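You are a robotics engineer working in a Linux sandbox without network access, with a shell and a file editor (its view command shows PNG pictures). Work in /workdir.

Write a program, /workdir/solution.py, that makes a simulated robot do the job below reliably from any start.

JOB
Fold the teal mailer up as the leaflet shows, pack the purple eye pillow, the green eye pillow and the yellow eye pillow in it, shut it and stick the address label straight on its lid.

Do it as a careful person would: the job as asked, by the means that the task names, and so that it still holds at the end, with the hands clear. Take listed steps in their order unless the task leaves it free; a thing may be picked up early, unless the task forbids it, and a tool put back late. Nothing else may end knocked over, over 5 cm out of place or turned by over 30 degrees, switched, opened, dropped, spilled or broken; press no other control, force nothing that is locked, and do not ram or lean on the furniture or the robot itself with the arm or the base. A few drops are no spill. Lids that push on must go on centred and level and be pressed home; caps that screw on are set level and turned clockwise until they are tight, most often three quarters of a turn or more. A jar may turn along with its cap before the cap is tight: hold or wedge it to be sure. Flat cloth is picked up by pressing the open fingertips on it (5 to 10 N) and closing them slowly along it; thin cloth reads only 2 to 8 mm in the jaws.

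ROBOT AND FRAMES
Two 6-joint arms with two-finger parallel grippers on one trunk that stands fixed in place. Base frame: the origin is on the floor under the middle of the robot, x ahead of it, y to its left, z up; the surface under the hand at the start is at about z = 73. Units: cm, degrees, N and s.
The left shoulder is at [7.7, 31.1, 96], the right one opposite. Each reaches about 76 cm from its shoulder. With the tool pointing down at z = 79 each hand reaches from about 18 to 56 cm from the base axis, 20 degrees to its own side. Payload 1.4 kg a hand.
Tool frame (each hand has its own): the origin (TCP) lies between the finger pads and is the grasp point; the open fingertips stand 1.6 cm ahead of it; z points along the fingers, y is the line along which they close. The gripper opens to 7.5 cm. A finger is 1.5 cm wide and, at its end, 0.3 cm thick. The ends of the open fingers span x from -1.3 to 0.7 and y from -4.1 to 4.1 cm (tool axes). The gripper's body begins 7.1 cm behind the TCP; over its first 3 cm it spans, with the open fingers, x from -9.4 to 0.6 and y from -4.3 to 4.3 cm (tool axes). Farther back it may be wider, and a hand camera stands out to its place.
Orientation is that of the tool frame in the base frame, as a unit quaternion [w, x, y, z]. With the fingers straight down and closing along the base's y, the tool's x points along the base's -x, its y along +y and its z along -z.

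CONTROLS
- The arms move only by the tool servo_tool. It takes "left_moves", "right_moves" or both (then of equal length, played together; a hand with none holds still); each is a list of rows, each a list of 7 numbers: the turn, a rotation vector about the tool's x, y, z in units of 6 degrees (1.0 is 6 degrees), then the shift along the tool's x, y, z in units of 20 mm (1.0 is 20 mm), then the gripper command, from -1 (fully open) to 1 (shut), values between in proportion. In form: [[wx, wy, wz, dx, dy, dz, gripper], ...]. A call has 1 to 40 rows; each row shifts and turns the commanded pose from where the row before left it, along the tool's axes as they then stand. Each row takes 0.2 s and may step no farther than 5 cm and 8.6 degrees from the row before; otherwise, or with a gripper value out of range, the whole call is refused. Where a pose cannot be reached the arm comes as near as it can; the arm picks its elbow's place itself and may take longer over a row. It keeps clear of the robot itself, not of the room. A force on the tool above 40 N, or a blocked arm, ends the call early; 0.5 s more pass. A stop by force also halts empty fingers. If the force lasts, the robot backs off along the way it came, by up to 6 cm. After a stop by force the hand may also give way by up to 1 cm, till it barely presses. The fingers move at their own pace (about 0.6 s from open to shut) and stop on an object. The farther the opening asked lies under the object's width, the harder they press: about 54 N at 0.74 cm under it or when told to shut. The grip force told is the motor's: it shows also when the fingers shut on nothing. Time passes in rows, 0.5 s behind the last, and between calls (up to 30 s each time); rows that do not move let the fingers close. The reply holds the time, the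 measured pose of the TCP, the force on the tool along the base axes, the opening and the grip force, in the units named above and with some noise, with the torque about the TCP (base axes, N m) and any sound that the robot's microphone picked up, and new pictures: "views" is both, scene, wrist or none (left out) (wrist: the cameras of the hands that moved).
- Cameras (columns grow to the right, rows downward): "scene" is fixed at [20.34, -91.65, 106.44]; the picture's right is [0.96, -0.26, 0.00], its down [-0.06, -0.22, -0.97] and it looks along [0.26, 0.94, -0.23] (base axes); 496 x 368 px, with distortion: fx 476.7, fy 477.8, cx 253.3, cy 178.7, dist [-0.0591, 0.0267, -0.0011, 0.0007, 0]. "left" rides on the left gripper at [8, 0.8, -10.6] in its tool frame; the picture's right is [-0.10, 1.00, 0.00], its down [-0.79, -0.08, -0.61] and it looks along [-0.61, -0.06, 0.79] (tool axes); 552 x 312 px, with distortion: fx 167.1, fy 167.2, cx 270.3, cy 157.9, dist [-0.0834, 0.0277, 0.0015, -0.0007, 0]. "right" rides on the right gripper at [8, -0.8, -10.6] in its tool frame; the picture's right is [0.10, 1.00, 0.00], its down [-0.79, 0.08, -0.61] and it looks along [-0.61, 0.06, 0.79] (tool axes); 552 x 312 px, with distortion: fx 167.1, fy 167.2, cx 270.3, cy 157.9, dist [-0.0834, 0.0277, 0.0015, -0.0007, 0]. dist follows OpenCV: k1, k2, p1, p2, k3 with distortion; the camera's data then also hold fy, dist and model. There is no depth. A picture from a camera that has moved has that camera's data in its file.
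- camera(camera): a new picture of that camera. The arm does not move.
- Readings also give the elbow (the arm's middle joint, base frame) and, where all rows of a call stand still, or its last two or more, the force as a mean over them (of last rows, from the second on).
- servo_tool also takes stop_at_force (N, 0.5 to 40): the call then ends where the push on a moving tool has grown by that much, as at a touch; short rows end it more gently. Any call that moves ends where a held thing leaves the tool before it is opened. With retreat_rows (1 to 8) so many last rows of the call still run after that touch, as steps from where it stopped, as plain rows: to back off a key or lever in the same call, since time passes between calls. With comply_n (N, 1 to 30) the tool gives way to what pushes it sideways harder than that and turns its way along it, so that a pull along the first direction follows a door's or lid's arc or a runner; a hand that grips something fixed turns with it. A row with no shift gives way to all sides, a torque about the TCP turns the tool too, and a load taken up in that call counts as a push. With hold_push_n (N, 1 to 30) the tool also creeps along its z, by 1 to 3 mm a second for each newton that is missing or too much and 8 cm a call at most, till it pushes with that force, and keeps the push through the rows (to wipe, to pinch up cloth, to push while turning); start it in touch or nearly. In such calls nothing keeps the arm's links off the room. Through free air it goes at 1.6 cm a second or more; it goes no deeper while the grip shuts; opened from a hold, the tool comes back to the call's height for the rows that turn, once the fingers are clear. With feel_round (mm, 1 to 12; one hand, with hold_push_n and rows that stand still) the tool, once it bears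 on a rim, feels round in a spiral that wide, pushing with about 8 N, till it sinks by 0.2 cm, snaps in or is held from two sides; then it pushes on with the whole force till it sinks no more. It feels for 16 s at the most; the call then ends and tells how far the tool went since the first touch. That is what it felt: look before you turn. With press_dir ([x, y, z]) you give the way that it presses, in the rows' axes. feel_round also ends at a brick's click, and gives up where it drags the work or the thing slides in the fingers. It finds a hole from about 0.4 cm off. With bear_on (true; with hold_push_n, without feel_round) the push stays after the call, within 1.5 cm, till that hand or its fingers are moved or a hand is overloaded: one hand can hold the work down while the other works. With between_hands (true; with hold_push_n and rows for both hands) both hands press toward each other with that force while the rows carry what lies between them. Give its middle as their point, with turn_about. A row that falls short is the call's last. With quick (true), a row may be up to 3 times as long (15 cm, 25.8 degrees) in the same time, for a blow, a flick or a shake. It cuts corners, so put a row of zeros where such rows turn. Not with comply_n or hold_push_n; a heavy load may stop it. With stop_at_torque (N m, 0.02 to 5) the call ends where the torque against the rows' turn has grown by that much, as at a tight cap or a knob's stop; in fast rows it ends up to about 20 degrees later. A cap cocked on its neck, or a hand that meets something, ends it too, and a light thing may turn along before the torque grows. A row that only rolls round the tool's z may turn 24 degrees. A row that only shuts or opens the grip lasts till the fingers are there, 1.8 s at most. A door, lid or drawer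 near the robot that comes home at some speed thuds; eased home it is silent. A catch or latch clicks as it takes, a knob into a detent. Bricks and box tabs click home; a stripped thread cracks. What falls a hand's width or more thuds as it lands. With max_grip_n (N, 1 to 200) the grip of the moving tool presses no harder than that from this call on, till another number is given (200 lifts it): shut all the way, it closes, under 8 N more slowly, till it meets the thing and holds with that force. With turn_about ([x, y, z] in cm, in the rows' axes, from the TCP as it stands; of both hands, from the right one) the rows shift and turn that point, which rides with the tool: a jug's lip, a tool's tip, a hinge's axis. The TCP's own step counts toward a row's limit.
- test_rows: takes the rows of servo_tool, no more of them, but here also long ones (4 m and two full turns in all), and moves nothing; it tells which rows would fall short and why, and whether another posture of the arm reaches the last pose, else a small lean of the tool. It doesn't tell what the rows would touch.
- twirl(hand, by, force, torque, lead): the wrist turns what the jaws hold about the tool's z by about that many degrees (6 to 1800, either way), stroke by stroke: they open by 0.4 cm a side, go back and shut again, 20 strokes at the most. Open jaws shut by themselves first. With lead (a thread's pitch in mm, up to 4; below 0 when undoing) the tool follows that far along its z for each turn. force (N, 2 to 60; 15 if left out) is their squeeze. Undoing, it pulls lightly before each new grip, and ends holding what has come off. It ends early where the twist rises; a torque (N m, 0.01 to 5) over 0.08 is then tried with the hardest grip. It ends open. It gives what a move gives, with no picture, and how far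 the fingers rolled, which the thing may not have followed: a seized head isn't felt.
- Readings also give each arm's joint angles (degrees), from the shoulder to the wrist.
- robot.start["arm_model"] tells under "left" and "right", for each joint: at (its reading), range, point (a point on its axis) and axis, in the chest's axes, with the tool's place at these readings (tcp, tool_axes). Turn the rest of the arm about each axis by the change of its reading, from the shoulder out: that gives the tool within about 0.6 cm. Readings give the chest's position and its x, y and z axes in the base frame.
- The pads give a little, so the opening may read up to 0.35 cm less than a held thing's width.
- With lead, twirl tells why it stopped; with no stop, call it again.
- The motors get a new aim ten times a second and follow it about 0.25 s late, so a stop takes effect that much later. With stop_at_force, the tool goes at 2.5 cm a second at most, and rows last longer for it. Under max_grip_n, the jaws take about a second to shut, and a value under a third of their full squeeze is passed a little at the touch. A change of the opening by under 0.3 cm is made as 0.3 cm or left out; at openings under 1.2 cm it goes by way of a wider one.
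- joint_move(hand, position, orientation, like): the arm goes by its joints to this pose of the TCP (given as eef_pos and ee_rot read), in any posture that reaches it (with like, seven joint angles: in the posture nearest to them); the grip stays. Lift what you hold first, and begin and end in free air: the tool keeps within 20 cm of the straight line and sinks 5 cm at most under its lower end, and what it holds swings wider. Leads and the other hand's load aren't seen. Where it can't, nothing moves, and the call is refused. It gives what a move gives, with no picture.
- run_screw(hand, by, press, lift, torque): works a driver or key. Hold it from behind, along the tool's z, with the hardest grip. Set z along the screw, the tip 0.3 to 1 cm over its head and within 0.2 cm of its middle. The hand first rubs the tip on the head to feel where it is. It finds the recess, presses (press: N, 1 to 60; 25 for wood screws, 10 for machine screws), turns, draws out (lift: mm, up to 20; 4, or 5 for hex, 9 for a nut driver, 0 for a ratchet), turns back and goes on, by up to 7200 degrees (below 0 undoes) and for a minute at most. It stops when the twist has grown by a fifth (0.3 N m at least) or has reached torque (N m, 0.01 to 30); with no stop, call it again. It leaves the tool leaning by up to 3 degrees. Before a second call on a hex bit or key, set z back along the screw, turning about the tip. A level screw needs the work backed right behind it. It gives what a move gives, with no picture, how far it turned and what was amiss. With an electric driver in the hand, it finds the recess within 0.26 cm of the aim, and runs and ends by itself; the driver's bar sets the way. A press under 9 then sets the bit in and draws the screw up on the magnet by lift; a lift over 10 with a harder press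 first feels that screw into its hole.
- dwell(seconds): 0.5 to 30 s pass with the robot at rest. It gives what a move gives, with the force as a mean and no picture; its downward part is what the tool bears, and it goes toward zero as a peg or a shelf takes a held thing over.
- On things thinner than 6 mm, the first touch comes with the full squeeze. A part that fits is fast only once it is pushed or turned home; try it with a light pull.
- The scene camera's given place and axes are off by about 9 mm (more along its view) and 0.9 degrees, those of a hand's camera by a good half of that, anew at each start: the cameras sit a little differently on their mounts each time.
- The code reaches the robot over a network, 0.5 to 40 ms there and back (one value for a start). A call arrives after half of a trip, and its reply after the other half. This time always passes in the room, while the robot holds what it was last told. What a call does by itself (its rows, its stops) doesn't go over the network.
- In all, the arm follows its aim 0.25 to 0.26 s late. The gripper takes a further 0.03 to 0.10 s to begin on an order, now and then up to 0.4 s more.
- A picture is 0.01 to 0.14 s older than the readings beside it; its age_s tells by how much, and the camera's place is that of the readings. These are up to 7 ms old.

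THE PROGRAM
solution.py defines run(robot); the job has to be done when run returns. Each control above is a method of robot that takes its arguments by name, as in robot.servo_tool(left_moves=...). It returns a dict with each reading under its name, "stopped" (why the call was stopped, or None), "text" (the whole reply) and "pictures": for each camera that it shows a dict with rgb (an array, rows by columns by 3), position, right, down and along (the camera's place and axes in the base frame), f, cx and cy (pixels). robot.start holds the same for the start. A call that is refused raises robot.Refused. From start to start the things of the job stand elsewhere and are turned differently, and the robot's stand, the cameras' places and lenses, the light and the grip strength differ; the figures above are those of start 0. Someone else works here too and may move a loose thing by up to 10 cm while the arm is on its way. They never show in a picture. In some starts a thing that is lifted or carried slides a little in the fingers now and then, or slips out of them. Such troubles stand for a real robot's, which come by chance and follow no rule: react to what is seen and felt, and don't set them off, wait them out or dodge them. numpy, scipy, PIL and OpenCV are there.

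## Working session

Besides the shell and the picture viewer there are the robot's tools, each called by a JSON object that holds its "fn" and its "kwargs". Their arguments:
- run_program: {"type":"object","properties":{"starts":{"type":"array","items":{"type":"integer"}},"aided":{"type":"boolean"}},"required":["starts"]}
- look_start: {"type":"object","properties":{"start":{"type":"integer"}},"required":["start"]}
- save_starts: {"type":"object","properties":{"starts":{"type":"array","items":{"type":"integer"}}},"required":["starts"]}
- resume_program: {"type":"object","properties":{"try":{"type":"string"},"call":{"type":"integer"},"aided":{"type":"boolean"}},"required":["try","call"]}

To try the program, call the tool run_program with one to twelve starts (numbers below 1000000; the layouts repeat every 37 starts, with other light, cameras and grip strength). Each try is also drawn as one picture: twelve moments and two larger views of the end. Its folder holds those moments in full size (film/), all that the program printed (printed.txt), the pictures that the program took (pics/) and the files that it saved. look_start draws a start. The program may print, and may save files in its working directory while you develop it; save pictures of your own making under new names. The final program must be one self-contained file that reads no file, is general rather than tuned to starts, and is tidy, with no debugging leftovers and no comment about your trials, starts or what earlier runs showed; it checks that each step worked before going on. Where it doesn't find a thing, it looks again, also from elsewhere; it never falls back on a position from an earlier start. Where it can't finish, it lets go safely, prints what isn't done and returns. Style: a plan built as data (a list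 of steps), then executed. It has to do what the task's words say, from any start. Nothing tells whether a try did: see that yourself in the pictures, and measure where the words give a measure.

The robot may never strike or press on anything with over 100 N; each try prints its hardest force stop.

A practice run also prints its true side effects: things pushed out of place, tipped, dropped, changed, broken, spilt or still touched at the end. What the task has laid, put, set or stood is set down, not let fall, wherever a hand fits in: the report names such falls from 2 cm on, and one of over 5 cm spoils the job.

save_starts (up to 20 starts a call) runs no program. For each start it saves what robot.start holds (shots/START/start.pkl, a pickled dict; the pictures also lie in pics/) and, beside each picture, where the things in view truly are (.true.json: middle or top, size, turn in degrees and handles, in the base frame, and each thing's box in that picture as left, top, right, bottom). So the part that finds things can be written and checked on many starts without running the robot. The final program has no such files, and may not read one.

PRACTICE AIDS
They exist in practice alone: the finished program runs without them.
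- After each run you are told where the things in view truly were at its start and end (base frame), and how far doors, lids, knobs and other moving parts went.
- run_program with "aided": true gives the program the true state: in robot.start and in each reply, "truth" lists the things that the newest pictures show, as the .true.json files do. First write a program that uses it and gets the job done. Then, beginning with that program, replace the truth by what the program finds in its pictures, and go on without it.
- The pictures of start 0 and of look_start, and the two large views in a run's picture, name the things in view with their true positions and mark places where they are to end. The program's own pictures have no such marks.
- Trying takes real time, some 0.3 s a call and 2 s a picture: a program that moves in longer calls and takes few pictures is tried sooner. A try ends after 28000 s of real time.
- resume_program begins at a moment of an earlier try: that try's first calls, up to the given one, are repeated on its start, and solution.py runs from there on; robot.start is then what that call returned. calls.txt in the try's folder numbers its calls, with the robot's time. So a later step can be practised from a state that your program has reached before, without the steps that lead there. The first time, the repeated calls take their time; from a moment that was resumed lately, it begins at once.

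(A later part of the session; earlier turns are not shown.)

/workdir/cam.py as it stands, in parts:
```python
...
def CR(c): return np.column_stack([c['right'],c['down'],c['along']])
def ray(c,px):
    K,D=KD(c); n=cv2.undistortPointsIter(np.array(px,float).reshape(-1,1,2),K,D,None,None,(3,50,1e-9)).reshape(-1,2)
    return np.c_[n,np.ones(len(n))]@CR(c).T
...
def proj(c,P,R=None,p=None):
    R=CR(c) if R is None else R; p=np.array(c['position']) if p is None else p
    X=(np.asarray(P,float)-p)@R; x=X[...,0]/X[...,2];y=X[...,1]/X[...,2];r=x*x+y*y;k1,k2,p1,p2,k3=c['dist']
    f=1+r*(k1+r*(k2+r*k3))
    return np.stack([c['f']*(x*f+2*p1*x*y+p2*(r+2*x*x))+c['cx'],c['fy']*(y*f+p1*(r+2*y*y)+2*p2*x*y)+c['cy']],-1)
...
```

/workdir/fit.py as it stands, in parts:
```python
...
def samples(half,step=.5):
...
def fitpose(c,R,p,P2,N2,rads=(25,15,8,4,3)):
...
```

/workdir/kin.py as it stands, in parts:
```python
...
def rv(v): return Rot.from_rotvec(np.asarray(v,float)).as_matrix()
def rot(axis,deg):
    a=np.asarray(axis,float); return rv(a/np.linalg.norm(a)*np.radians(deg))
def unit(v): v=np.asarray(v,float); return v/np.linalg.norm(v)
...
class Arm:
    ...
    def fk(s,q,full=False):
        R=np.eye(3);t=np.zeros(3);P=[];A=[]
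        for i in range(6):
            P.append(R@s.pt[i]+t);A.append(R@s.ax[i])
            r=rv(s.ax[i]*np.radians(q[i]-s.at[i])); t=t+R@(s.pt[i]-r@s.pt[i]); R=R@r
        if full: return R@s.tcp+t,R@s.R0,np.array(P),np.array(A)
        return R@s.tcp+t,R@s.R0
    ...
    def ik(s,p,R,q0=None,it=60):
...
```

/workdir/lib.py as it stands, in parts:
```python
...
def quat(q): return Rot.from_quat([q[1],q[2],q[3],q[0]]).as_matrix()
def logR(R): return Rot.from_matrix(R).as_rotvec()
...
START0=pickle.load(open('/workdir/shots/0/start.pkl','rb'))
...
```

View /workdir/v/a.png

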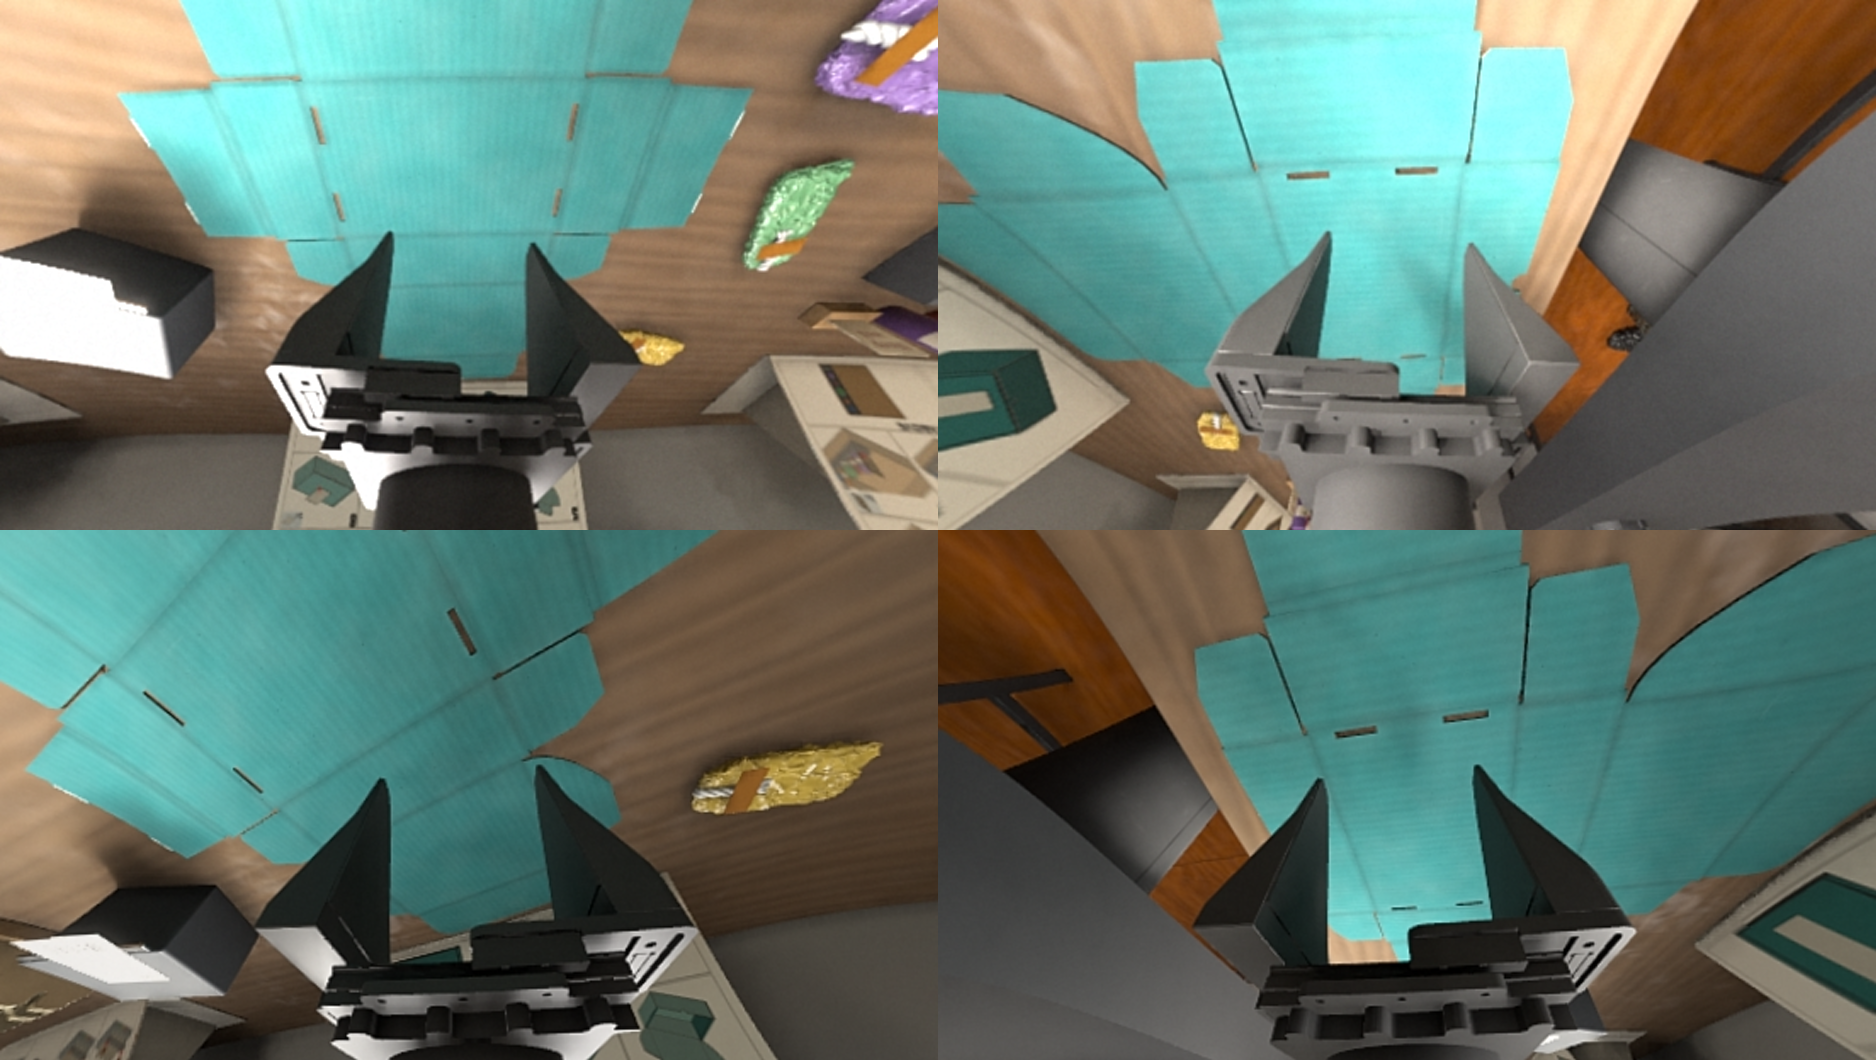

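```bash
cd /workdir; python3 - <<'E'
import pickle,cv2,numpy as np
from cam import *
from lib import quat
rec=pickle.load(open('runs/014_start30/rec.pkl','rb'))
ims=[]
for i in (4,18):
    e=rec[i];c=e['pic'];h=e['cam'];p=np.array(e['read'][h+'_eef_pos']);R=quat(e['read'][h+'_ee_rot']);print(e['read'][h+'_opening'],R.T@(c['position']-p),c['f'],c['cx'],c['cy'])
    x0,y0,s=150,120,7
    im=cv2.resize(c['rgb'][y0:y0+110,x0:x0+260],None,fx=s,fy=s,interpolation=cv2.INTER_CUBIC)
    for y in(-3.75,3.75):
        for P,col in(([.6,y,1.6],(255,0,0)),([-.9,y,1.6],(255,255,0)),([.6,y,-7.1],(255,0,255)),([.6,y,-3],(255,0,255))):
            u=proj(c,p+R@P); cv2.circle(im,(int((u[0]-x0+.5)*s),int((u[1]-y0+.5)*s)),3,col,-1)
    ims.append(im)
cv2.imwrite('v/a.png',np.vstack(ims)[...,::-1])
E
```

```text
7.5 [  7.84585168  -0.80580051 -10.52225722] 167.1 270.3 157.9
7.5 [  7.93077905   0.82216085 -10.56817843] 167.1 270.3 157.9
```

View /workdir/v/a.png

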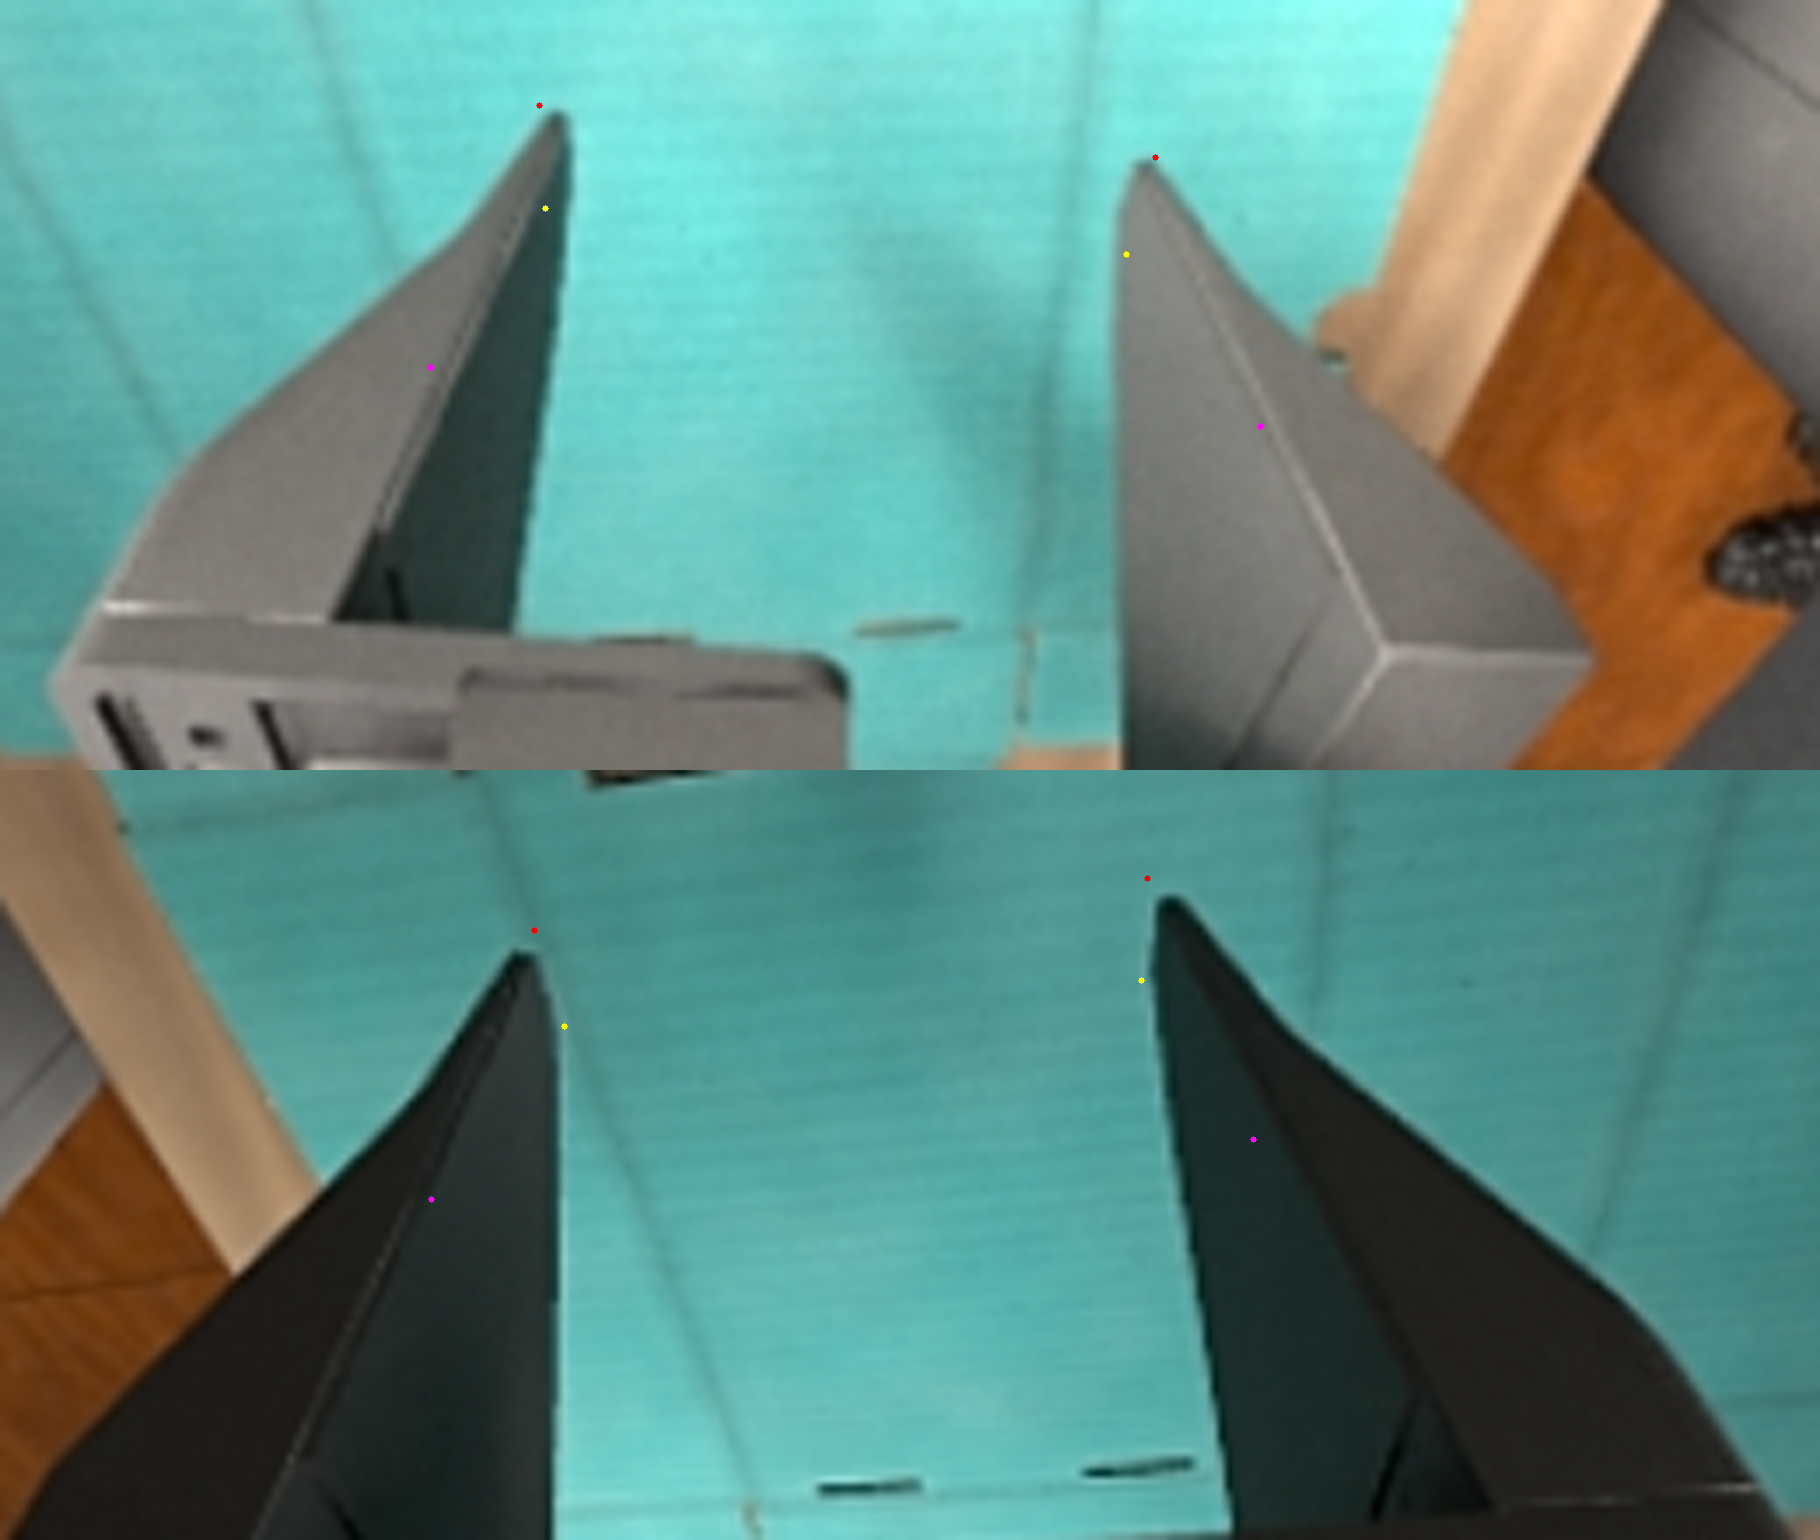

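```bash
cd /workdir; cat > tips.py <<'E'
import numpy as np,cv2,pickle
from cam import *
from kin import *
from lib import quat
def mount(c,pt,Rt): return Rt.T@(np.array(c['position'])-pt),Rt.T@Rot.from_matrix(CR(c)).as_matrix()
def findtips(c,mp,mR,o,T=None):
    """pixel places of the two finger ends"""
    out=[]; f=c['rgb'].astype(np.float32)
    for s in(-1,1):
        y=s*(o/2+.12); u=proj(c,[.5,y,1.55],mR,mp); d=unit(u-proj(c,[-.1,y,.3],mR,mp)); n=np.array([d[1],-d[0]])
        a,b=np.meshgrid(np.arange(-16,12,.25),np.arange(-14,14,.25),indexing='ij')
        uv=(u+a[...,None]*d+b[...,None]*n).astype(np.float32); w=cv2.remap(f,uv[...,0],uv[...,1],cv2.INTER_CUBIC)
        bg=np.median(w[-20:].reshape(-1,3),0); ch=bg-bg.mean()
        t=(w@ch)/(bg@ch) if ch.std()>6 else w.mean(2)/bg.mean()
        lo=np.percentile(t[:24],8); m=(t<(1+lo)/2).astype(np.uint8)
        k,lab,st,_=cv2.connectedComponentsWithStats(m)
        if k<2: out.append(None); continue
        m=lab==1+st[1:,4].argmax(); rows=np.where(m.sum(1)>=4)[0]
        if len(rows)==0: out.append(None); continue
        top=rows.max(); sl=m[max(top-14,0):top-3]
        if top<20 or top>100 or not 8<sl.sum(1).mean()<30: out.append(None); continue
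        out.append(u+a[top,0]*d+b[0][np.where(sl)[1]].mean()*n)
    return out
def tri(c,px,mp,mR,sep):
    cc=dict(c,right=mR[:,0],down=mR[:,1],along=mR[:,2]); d=ray(cc,px); d/=np.linalg.norm(d[:,[0,2]],axis=1)[:,None]
    k=sep/(d[1,1]-d[0,1]); return mp+k*d.mean(0)
if __name__=='__main__':
    np.set_printoptions(precision=2,suppress=True,linewidth=200)
    rec=pickle.load(open('runs/014_start30/rec.pkl','rb'))
    for e in rec[:28]:
        h=e['cam'];mp,mR=mount(e['pic'],np.array(e['read'][h+'_eef_pos']),quat(e['read'][h+'_ee_rot'])); t=findtips(e['pic'],mp,mR,7.5)
        print(h,t,tri(e['pic'],t,mp,mR,7.74) if all(x is not None for x in t) else '')
    A=[]
    for n in range(40):
        d=pickle.load(open(f'shots/{n}/start.pkl','rb'))
        for h in('left','right'):
            c=d['pictures'][h];mp,mR=mount(c,np.array(d[h+'_eef_pos']),quat(d[h+'_ee_rot'])); t=findtips(c,mp,mR,7.5)
            if all(x is not None for x in t): A.append(np.r_[tri(c,t,mp,mR,7.74),mp[0],abs(mp[1]),mp[2],c['f'],c['cx']])
    A=np.array(A);print(len(A),np.median(A,0),A.std(0),1.48*np.median(np.abs(A-np.median(A,0)),0));print(np.corrcoef(A[:,:6].T))
E
python3 tips.py
```

```text
right [array([227.1 , 136.06]), array([314.5 , 135.57])] [0.4  0.08 2.32]
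right [array([228.89, 136.07]), array([313.19, 143.19])] [-0.07  0.17  2.51]
right [None, array([313.19, 142.72])] 
right [array([228.94, 136.19]), array([313.07, 143.08])] [-0.11  0.17  2.52]
right [array([228.72, 135.97]), array([313.13, 142.98])] [-0.05  0.1   2.48]
right [array([228.98, 136.09]), None] 
right [None, array([313.36, 143.14])] 
right [array([228.18, 138.93]), array([313.12, 142.83])] [-0.07  0.14  2.37]
right [array([229.02, 136.01]), array([313.4 , 142.99])] [-0.07  0.15  2.49]
right [None, array([313.19, 142.59])] 
right [array([228.98, 136.32]), None] 
right [array([228.84, 135.93]), None] 
right [array([229.14, 135.86]), array([312.77, 143.07])] [-0.11  0.08  2.59]
right [None, array([312.9 , 142.54])] 
left [array([223.93, 146.14]), array([320.58, 129.75])] [1.13 0.16 0.77]
left [array([224.01, 145.69]), array([316.95, 138.14])] [ 0.57 -0.01  1.14]
left [array([224.13, 146.1 ]), None] 
left [array([224.15, 146.13]), array([317.09, 138.19])] [ 0.55 -0.03  1.1 ]
left [array([224.26, 146.07]), array([317.04, 138.29])] [0.55 0.07 1.11]
left [array([224.22, 146.18]), array([316.98, 138.29])] [0.54 0.02 1.13]
left [None, None] 
left [array([223.94, 145.88]), None] 
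left [array([223.97, 146.01]), array([316.71, 138.22])] [0.55 0.01 1.16]
left [array([224.13, 146.23]), None] 
left [array([224.26, 146.3 ]), array([316.87, 138.06])] [0.56 0.05 1.16]
left [None, array([317.07, 138.23])] 
left [None, array([316.61, 138.12])] 
left [array([224.14, 146.36]), None] 
44 [  0.79  -0.1    1.24   7.96   0.79 -10.57 167.1  270.3 ] [0.45 0.25 0.66 0.06 0.05 0.05 0.   0.  ] [0.41 0.25 0.75 0.07 0.07 0.06 0.   0.  ]
[[ 1.    0.   -0.73  0.26  0.11 -0.17]
 [ 0.    1.    0.1   0.07  0.07 -0.03]
 [-0.73  0.1   1.   -0.08 -0.13  0.23]
 [ 0.26  0.07 -0.08  1.    0.15  0.05]
 [ 0.11  0.07 -0.13  0.15  1.   -0.04]
 [-0.17 -0.03  0.23  0.05 -0.04  1.  ]]
```

```bash
cd /workdir; cat > cal2.py <<'E'
import numpy as np,pickle,sys
from fit import *
from tips import *
from lib import START0,quat,logR
from scipy.optimize import least_squares
np.set_printoptions(precision=2,suppress=True,linewidth=200)
H=[(-13.12,1.0),(-13.12,10.4),None,(-12.92,10.7),(-12.78,14.1),(-11.3,16.5),(-7.3,16.5),None,(-6.43,18.1),(-6.18,24.27),(-4.9,24.27),None,(-2.2,24.27),(2.2,24.27),None,(4.9,24.27),(6.18,24.27),(6.43,18.1),None,(7.3,16.53),(11.3,16.53),(12.78,14.1),(12.86,12.2),None,(14.3,11.88),(16.5,13.82),(18.7,15.04),(23.3,15.04),(25.13,9.9),None,(26.2,9.3),(30.3,9.1),(31.28,8.67),(31.88,7.6),(31.88,0)]
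P2,N2=samples(H); N=np.c_[N2,np.zeros(len(N2))]
rec=pickle.load(open('runs/014_start30/rec.pkl','rb')); poses=pickle.load(open('poses.pkl','rb'))
c0,M=np.array([36.7,-.6,73]),rot([0,0,1],2.2)
def grav(a,q):
    p,R,P,A=a.fk(q,True); tau=np.zeros(6)
    for k,pt,m in((1,(P[1]+P[2])/2,1.2),(2,(P[2]+P[3])/2+[0,0,0],1.0),(3,P[4],.45),(4,P[5],.4),(5,p+R@[-3.5,0,-9],.7)):
        for j in range(k+1): tau[j]+=A[j]@np.cross((pt-P[j])/100,[0,0,-9.81*m])
    return tau
for h in('right','left'):
    a=Arm(START0,h); obs=[]; prev=None
    tip={'right':np.array([-.08,.14,2.5]),'left':np.array([.55,.03,1.13])}[h]
    for i,e in enumerate(rec[:28]):
        if e['cam']!=h: continue
        c=e['pic'];R,p,n,res=fitpose(c,*poses[i][:2],P2,N2,(4,3))
        r=e['read']; q=np.array(r[h+'_joint angles'])[[0,1,3,4,5,6]]; pt,Rt=np.array(r[h+'_eef_pos']),quat(r[h+'_ee_rot'])
        mp,mR=mount(c,pt,Rt); t=mp+(tip-mp)*7.95/7.74; mp=mp+np.array([.6,0,1.55])-t
        sg=np.sign(q-prev) if prev is not None else np.zeros(6); prev=q
        Rw=M@R@mR.T; pw=M@p+c0-Rw@mp
        q,_,_=a.ik(pt,Rt,q); q2,e1,e2=a.ik(pw,Rw,q)
        obs.append(dict(q=q,g=grav(a,q),sg=sg,R=Rw,p=pw,n=n))
        print(h,i,n,round(res,2),'q',q.round(),'dq',q2-q,'g',obs[-1]['g'],'dp',pw-pt)
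    def tool(o,x):
        dq=x[:6]+x[12:18]*o['g']+x[24:30]*np.tanh(o['g']/.1)+x[30:36]*o['sg']+x[36:42]*(o['q']-a.at)/57
        pt,Rt=a.fk(o['q']+dq)
        B=rv(np.radians(x[21:24])); pt=a.pt[0]+x[18:21]+B@(pt-a.pt[0]);Rt=B@Rt
        return pt+Rt@x[6:9],Rt@rv(np.radians(x[9:12]))
    base=list(range(12))+list(range(18,24))
    for name,use in(('off+mount',range(12)),('+base',base),('+base+flex',base+list(range(12,18))),('+base+play',base+list(range(24,30))),('+base+dir',base+list(range(30,36))),('+base+scale',base+list(range(36,42))),('all',range(42))):
        use=list(use); sig=np.r_[[3]*6,[.1]*3,[.5]*3,[.3]*3,[1]*3,[.7]*3,[1]*3,[.5]*12,[1]*6]
        def full(y): x=np.zeros(42);x[use]=y;return x
        def res(o,x):
            p,R=tool(o,x); return np.r_[(o['p']-p)/.1,np.degrees(logR(o['R']@R.T))/.3]
        r0=np.array([res(o,np.zeros(42)) for o in obs]); x=np.zeros(len(use))
        for it in range(2):
            r0=np.array([res(o,full(x)) for o in obs]); J=np.stack([(np.array([res(o,full(x+e*.01)) for o in obs])-r0)/.01 for e in np.eye(len(use))],-1)
            def solve(k): 
                Jk=J[k].reshape(-1,len(use)); return -np.linalg.solve(Jk.T@Jk+np.diag(1/sig[use]**2),Jk.T@r0[k].ravel()+x/sig[use]**2)
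            good=[i for i,o in enumerate(obs) if o['n']>60]
            E=np.array([r0[i]+J[i]@solve([k for k in good if k!=i]) for i in good])*np.r_[[.1]*3,[.3]*3]
            x=x+solve(good)
        print(h,name,'LOO rms',np.sqrt((E**2).mean(0)),x)
E
python3 cal2.py
```

```text
right 0 178 0.17 q [46. 32. 77. 71. 90. 46.] dq [-1.31 -1.27  3.1  -2.43 -1.7   2.25] g [0.   9.52 5.18 0.13 0.04 0.  ] dp [ 0.1  -0.27 -0.43]
right 1 121 0.23 q [40. 50. 61. 69. 90. 40.] dq [-0.81 -0.68  2.03 -1.62 -1.62  2.59] g [ 0.   11.38  5.17  0.13  0.04 -0.  ] dp [ 0.01 -0.   -0.27]
right 2 106 0.18 q [31. 61. 49. 69. 90. 11.] dq [-1.41  0.08  1.21 -1.5  -2.72  1.47] g [ 0.   12.29  5.17  0.13  0.01 -0.  ] dp [ 0.2  -0.16 -0.54]
right 3 183 0.19 q [24. 42. 94. 58. 84. 23.] dq [-1.52  0.17  1.05 -1.69 -2.03  1.85] g [ 0.    9.42  3.92 -0.33  0.09  0.  ] dp [ 0.16 -0.06 -0.45]
right 4 119 0.13 q [ 42.  37.  98.  45.  90. -47.] dq [-0.52  1.37 -1.34  1.3  -1.34  3.28] g [ 0.    9.34  4.47  0.14 -0.04 -0.  ] dp [-0.35 -0.   -0.38]
right 5 118 0.09 q [ 47.  36. 106.  14.  84. -12.] dq [-1.54  0.35  0.07  0.46 -2.38  1.62] g [0.   9.57 4.81 0.84 0.05 0.  ] dp [-0.01 -0.5  -0.28]
right 6 136 0.09 q [ 49.  31. 114. -10.  92.   3.] dq [-1.89 -0.29  0.81  0.09 -3.43  1.47] g [ 0.    9.3   5.15  1.34 -0.02 -0.  ] dp [ 0.04 -0.67 -0.24]
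right 7 102 0.12 q [ 27.  24. 122.  33.  90.  87.] dq [-1.01 -0.45  0.64 -0.63 -1.55  2.67] g [ 0.    7.25  3.95  0.21  0.06 -0.  ] dp [0.23 0.01 0.14]
right 8 143 0.17 q [ 24.  27. 131.   6.  58.  29.] dq [-0.83  0.29  0.44 -1.02 -1.59  2.73] g [ 0.    7.27  3.51  0.57  0.36 -0.04] dp [0.07 0.1  0.17]
right 9 68 0.15 q [ 42.  48.  94.  63. 115.  47.] dq [-1.35  0.28  0.04 -0.72 -1.76  2.89] g [ 0.    9.4   3.38 -0.61 -0.21  0.03] dp [ 0.12  0.06 -0.52]
right 10 141 0.17 q [ 15.  38. 101.  15.  66.  -4.] dq [-0.85  0.75 -1.01  1.05 -2.35  2.  ] g [ 0.   10.04  5.03  0.88  0.24 -0.02] dp [-0.05  0.08  0.1 ]
right 11 118 0.15 q [ 63.  32. 121.  15. 112. -29.] dq [-1.15  0.64 -0.8   1.14 -2.16  2.48] g [ 0.    8.06  3.79  0.48 -0.27  0.03] dp [-0.16 -0.21 -0.48]
right 12 77 0.09 q [ 47.  52.  83.  63.  73. -46.] dq [-0.88  0.75 -0.45  0.48 -1.38  2.22] g [ 0.   10.32  3.91 -0.42  0.15 -0.03] dp [-0.15 -0.16 -0.13]
right 13 141 0.11 q [  5.  37. 101.  39.  60. -84.] dq [-0.35 -0.05  0.27  0.41 -1.22  2.83] g [ 0.    9.35  4.45  0.25  0.27 -0.  ] dp [-0.54  0.09  0.03]
right off+mount LOO rms [0.16 0.26 0.16 0.35 0.33 0.42] [-0.83  0.05  0.73 -0.64 -1.24  2.52 -0.12  0.01  0.   -0.88  0.23  0.06]
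right +base LOO rms [0.16 0.27 0.18 0.34 0.35 0.37] [-0.67  0.5   0.7  -0.45 -1.52  2.64 -0.14  0.   -0.06 -0.91  0.24  0.07  0.08 -0.03 -0.21  0.08 -0.74 -0.07]
right +base+flex LOO rms [0.15 0.22 0.15 0.4  0.31 0.36] [-0.68 -0.76  0.61 -0.39 -1.61  2.6  -0.16 -0.    0.07 -0.86  0.2   0.08  0.17  0.03 -0.26  0.17 -0.86 -0.08  0.    0.1   0.09  0.33  0.99  0.32]
right +base+play LOO rms [0.16 0.27 0.17 0.34 0.27 0.34] [-0.66  0.89  0.61 -0.63 -1.58  2.62 -0.13 -0.    0.04 -0.9   0.21  0.08  0.08 -0.04 -0.02  0.23 -0.93 -0.07  0.    0.02  0.02  0.21  0.21  0.44]
right +base+dir LOO rms [0.14 0.26 0.18 0.32 0.39 0.36] [-0.72  0.8   0.48 -0.44 -1.63  2.61 -0.18  0.   -0.08 -0.89  0.18  0.07 -0.   -0.08 -0.17  0.09 -0.81 -0.08 -0.16 -0.03 -0.07 -0.17 -0.15  0.04]
right +base+scale LOO rms [0.17 0.21 0.14 0.4  0.27 0.43] [-0.71 -0.36  1.01 -0.6  -1.63  2.61 -0.18 -0.   -0.   -0.82  0.11  0.08  0.14  0.01 -0.48  0.06 -0.67 -0.08 -0.35  0.27 -0.69 -0.88 -0.62  0.03]
right all LOO rms [0.18 0.23 0.16 0.43 0.3  0.39] [-0.66  0.15  0.38 -0.84 -1.73  2.65 -0.19 -0.02  0.02 -0.8   0.13  0.11  0.   -0.06  0.14 -0.41  0.16  0.11  0.15 -0.03 -0.35  0.07 -0.78 -0.07  0.    0.    0.01  0.14  0.3   0.27 -0.13 -0.04  0.02
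 -0.06  0.05 -0.02 -0.02  0.8  -0.59 -0.97 -0.16  0.07]
left 14 193 0.19 q [47. 32. 77. 71. 89. 46.] dq [-0.84  2.78 -3.03  2.86  0.04 -3.59] g [ 0.    9.53  5.2   0.15  0.05 -0.  ] dp [ 0.44  0.65 -0.44]
left 15 129 0.2 q [39. 49. 62. 69. 90. 39.] dq [-0.98  1.97 -2.52  2.61 -0.52 -4.14] g [ 0.   11.34  5.17  0.14  0.04 -0.  ] dp [ 0.22  0.91 -0.3 ]
left 16 111 0.21 q [31. 60. 50. 69. 91. 11.] dq [-0.56  4.05 -6.5   4.3  -0.62 -3.99] g [ 0.   12.24  5.15  0.11  0.    0.  ] dp [ 0.43  0.41 -0.42]
left 17 159 0.26 q [24. 43. 94. 58. 84. 23.] dq [-0.48  3.   -4.75  4.2  -0.31 -3.24] g [ 0.    9.45  3.91 -0.35  0.09  0.  ] dp [0.54 0.2  0.16]
left 18 121 0.13 q [ 42.  37.  99.  45.  90. -47.] dq [-0.6   2.34 -2.77  2.65 -0.25 -3.32] g [ 0.    9.33  4.47  0.14 -0.05  0.  ] dp [ 0.45  0.23 -0.39]
left 19 94 0.11 q [ 47.  35. 107.  13.  84. -12.] dq [-1.3   1.56 -1.46  2.17 -0.66 -4.11] g [ 0.    9.55  4.83  0.85  0.05 -0.  ] dp [ 0.58  0.96 -0.67]
left 20 107 0.1 q [ 49.  31. 115. -10.  93.   3.] dq [-2.2   1.46 -1.85  3.03 -2.67 -5.42] g [ 0.    9.29  5.13  1.33 -0.02 -0.  ] dp [ 0.92  1.19 -0.84]
left 21 77 0.08 q [ 27.  24. 122.  33.  90.  87.] dq [-0.76  2.52 -3.39  3.59 -0.58 -3.34] g [ 0.    7.28  3.94  0.2   0.06 -0.  ] dp [ 0.1   0.26 -0.14]
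left 22 134 0.25 q [ 24.  28. 131.   6.  59.  29.] dq [-0.08  1.95 -3.17  3.69  0.06 -3.11] g [ 0.    7.29  3.51  0.56  0.36 -0.04] dp [ 0.33  0.11 -0.31]
left 23 83 0.1 q [ 42.  47.  95.  62. 115.  47.] dq [-1.05  2.95 -4.18  3.8   0.26 -2.76] g [ 0.    9.34  3.39 -0.6  -0.22  0.04] dp [0.6  0.45 0.14]
left 24 112 0.18 q [ 15.  38. 100.  16.  66.  -4.] dq [ 0.06  3.1  -4.78  4.31 -0.76 -3.29] g [ 0.   10.09  5.03  0.86  0.24 -0.02] dp [ 0.48 -0.15 -0.56]
left 25 100 0.1 q [ 63.  31. 122.  14. 112. -29.] dq [-1.77  1.9  -1.41  1.31 -0.68 -4.87] g [ 0.    8.05  3.8   0.51 -0.27  0.03] dp [ 0.93  0.71 -0.58]
left 26 73 0.07 q [ 47.  52.  83.  63.  73. -46.] dq [-0.93  2.71 -4.41  4.2  -0.05 -3.96] g [ 0.   10.33  3.9  -0.42  0.15 -0.03] dp [ 0.8   0.22 -0.02]
left 27 180 0.14 q [  5.  37. 100.  40.  61. -84.] dq [ 0.19  2.04 -3.46  3.09 -0.94 -2.57] g [ 0.    9.41  4.46  0.24  0.27 -0.  ] dp [ 0.52 -0.44 -0.  ]
left off+mount LOO rms [0.27 0.56 0.19 0.44 0.42 0.51] [-0.8   1.97 -2.53  2.78 -0.59 -3.64 -0.13  0.03  0.04 -0.13  0.08  0.04]
left +base LOO rms [0.13 0.28 0.15 0.31 0.27 0.4 ] [ 0.02  0.62  0.49  1.98 -1.27 -2.9  -0.08  0.05 -0.06 -0.25 -0.07 -0.01  1.38 -0.16 -0.37  0.09 -0.97  0.  ]
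left +base+flex LOO rms [0.15 0.24 0.13 0.38 0.26 0.39] [ 0.    0.    0.16  1.9  -1.31 -2.94 -0.09  0.05  0.03 -0.29 -0.09 -0.02  1.42 -0.19 -0.31  0.09 -0.97  0.    0.    0.04  0.12  0.22  0.42  0.31]
left +base+play LOO rms [0.12 0.28 0.15 0.34 0.29 0.38] [ 0.02  0.77  0.42  1.89 -1.28 -2.92 -0.07  0.05 -0.01 -0.26 -0.1  -0.01  1.37 -0.16 -0.25  0.06 -1.01  0.    0.    0.02  0.01  0.14  0.06  0.42]
left +base+dir LOO rms [0.13 0.27 0.14 0.31 0.3  0.4 ] [-0.03  0.67  0.27  2.05 -1.3  -2.94 -0.12  0.06 -0.1  -0.3  -0.16 -0.03  1.28 -0.12 -0.37  0.16 -0.85  0.01 -0.15 -0.02 -0.09 -0.19 -0.03  0.1 ]
left +base+scale LOO rms [0.15 0.24 0.13 0.36 0.23 0.47] [ 0.51  0.15  0.27  1.97 -1.32 -3.03 -0.11  0.05 -0.04 -0.33 -0.15 -0.02  1.31 -0.13 -0.51  0.22 -0.75 -0.06 -0.48  0.05 -0.49 -0.67 -0.21  0.1 ]
left all LOO rms [0.15 0.25 0.15 0.37 0.26 0.45] [ 0.17  0.86 -1.01  1.79 -1.36 -3.02 -0.12  0.06 -0.01 -0.34 -0.13 -0.04  0.   -0.06  0.28 -0.52  0.16  0.07  1.28 -0.09 -0.37  0.13 -0.86 -0.02  0.    0.02 -0.03  0.06  0.21  0.16 -0.13 -0.   -0.07
 -0.11  0.04  0.04 -0.17  0.49 -0.08 -0.76  0.08  0.11]
```

```bash
cd /workdir; python3 - <<'E'
import pickle,numpy as np
np.set_printoptions(precision=3,suppress=True,linewidth=200)
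from lib import *
for n in (0,1,6,30,31):
    d=pickle.load(open(f'shots/{n}/start.pkl','rb'))
    print(n,d['chest position'],d['chest axes'][0])
    for h in('left','right'):
        m=d['arm_model'][h]; a=Arm(START0,h); q=np.array(d[h+'_joint angles'])[[0,1,3,4,5,6]]
        p,R=a.fk(q); print('  ',h,p-d[h+'_eef_pos'],np.degrees(logR(R.T@quat(d[h+'_ee_rot']))),m['point'][0],m['axis'][0],m['point'][1])
print(START0['arm_model']['right']); print([k for k in START0])
E
cat runs/014_start30/calls.txt | head -5; python3 -c "
import pickle;d=pickle.load(open('/workdir/runs/014_start30/hist.pkl','rb'));print(d[3]['last'])"
```

```text
0 [0.01, 0.0, 96.0] [1.0, -0.0004, 0.0]
   left [-0.03   0.006 -0.014] [-0.141  0.004 -0.027] [6.0, 30.0, -4.09] [0.0, 0.0, -1.0] [7.67, 31.1, 0.0]
   right [0.008 0.025 0.001] [ 0.01   0.048 -0.019] [6.0, -30.0, -4.09] [0.0, 0.0, 1.0] [7.51, -28.69, 0.0]
1 [-0.02, 0.01, 96.02] [1.0, 0.0, 0.0]
   left [-0.014 -0.037  0.019] [-0.043  0.045 -0.025] [6.0, 30.0, -4.09] [0.0, 0.0, -1.0] [7.4, 31.43, 0.0]
   right [-0.019  0.024 -0.033] [ 0.041 -0.138  0.081] [6.0, -30.0, -4.09] [0.0, 0.0, 1.0] [7.42, -28.59, 0.0]
6 [0.0, 0.0, 96.01] [1.0, -0.0004, 0.0]
   left [-0.014 -0.026  0.029] [-0.029 -0.015 -0.04 ] [6.0, 30.0, -4.09] [0.0, 0.0, -1.0] [7.58, 31.22, 0.0]
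   right [0.022 0.001 0.009] [-0.041 -0.025 -0.094] [6.0, -30.0, -4.09] [0.0, 0.0, 1.0] [7.75, -30.96, 0.0]
30 [-0.0, -0.03, 96.0] [1.0, -0.0004, 0.0]
   left [-0.002  0.01   0.012] [-0.044  0.057 -0.01 ] [6.0, 30.0, -4.09] [0.0, 0.0, -1.0] [7.38, 31.45, 0.0]
   right [ 0.006 -0.018 -0.   ] [ 0.018 -0.019  0.067] [6.0, -30.0, -4.09] [0.0, 0.0, 1.0] [7.38, -28.56, 0.0]
31 [0.0, 0.0, 95.98] [1.0, -0.0004, 0.0]
   left [-0.021 -0.034 -0.012] [-0.036 -0.058 -0.098] [6.0, 30.0, -4.09] [0.0, 0.0, -1.0] [7.96, 29.6, 0.0]
   right [-0.023  0.04  -0.022] [-0.026 -0.125  0.054] [6.0, -30.0, -4.09] [0.0, 0.0, 1.0] [7.8, -30.87, 0.0]
{'at': [40.83, 10.79, 0.0, 84.74, 84.58, 90.19, 40.66], 'range': [[-148.0, 173.0], [-88.0, 118.0], [0.0, 0.0], [2.0, 175.0], [-88.0, 88.0], [2.0, 178.0], [-118.0, 118.0]], 'point': [[6.0, -30.0, -4.09], [7.51, -28.69, 0.0], [7.51, -28.69, 0.0], [11.25, -25.46, 25.93], [30.14, -9.14, 29.54], [33.12, -6.57, 22.14], [30.13, -9.16, 18.61]], 'axis': [[0.0, 0.0, 1.0], [-0.6538, 0.7567, 0.0], [0.0, 0.0, 0.0], [-0.6538, 0.7567, 0.0], [-0.6538, 0.7567, 0.0], [-0.7567, -0.6538, 0.002], [0.0006, -0.0038, -1.0]], 'slides': [False, False, False, False, False, False, False], 'tcp': [25.74, -9.22, 5.51], 'tool_axes': [[-1.0, -0.0029, -0.0006], [-0.0029, 1.0, -0.0038], [0.0006, -0.0038, -1.0]]}
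['stopped', 'text', 'clock', 'left_eef_pos', 'left_ee_rot', 'left_ft_force', 'left_torque', 'left_opening', 'left_grip_force', 'left_joint angles', 'left_elbow', 'right_eef_pos', 'right_ee_rot', 'right_ft_force', 'right_torque', 'right_opening', 'right_grip_force', 'right_joint angles', 'right_elbow', 'chest position', 'chest axes', 'pictures', 'arm_model']
1 1.5 s servo_tool
2 2.9 s servo_tool
3 2.9 s camera
4 4.4 s servo_tool
5 4.4 s camera
{'stopped': None, 'clock': 5.9, 'left_eef_pos': [24.91, 40.2, 94.97], 'left_ee_rot': [-0.001, 0.002, 1.0, 0.0], 'left_ft_force': [0.3, 0.2, 0.1], 'left_torque': [-0.01, 0.03, -0.01], 'left_opening': 7.5, 'left_grip_force': 0.0, 'left_joint angles': [-23.6, -3.3, 0.0, 114.7, 68.7, 90.0, -23.8], 'left_elbow': [6.41, 30.21, 122.4], 'right_eef_pos': [45.13, -5.8, 82.03], 'right_ee_rot': [0.003, -0.174, 0.985, 0.003], 'right_ft_force': [-1.8, -0.8, -0.4], 'right_torque': [0.02, 0.0, -0.04], 'right_opening': 7.5, 'right_grip_force': 0.1, 'right_joint angles': [30.6, 60.8, 0.0, 49.3, 69.4, 89.8, 10.6], 'right_elbow': [27.48, -17.21, 108.9], "right joints allow a turn about the tool's z of": [110.0, -130.0], 'chest position': [-0.0, -0.03, 96.0], 'chest axes': [[1.0, 0.0, 0.0], [0.0, 1.0, 0.0], [0.0, 0.0, 1.0]]}
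```

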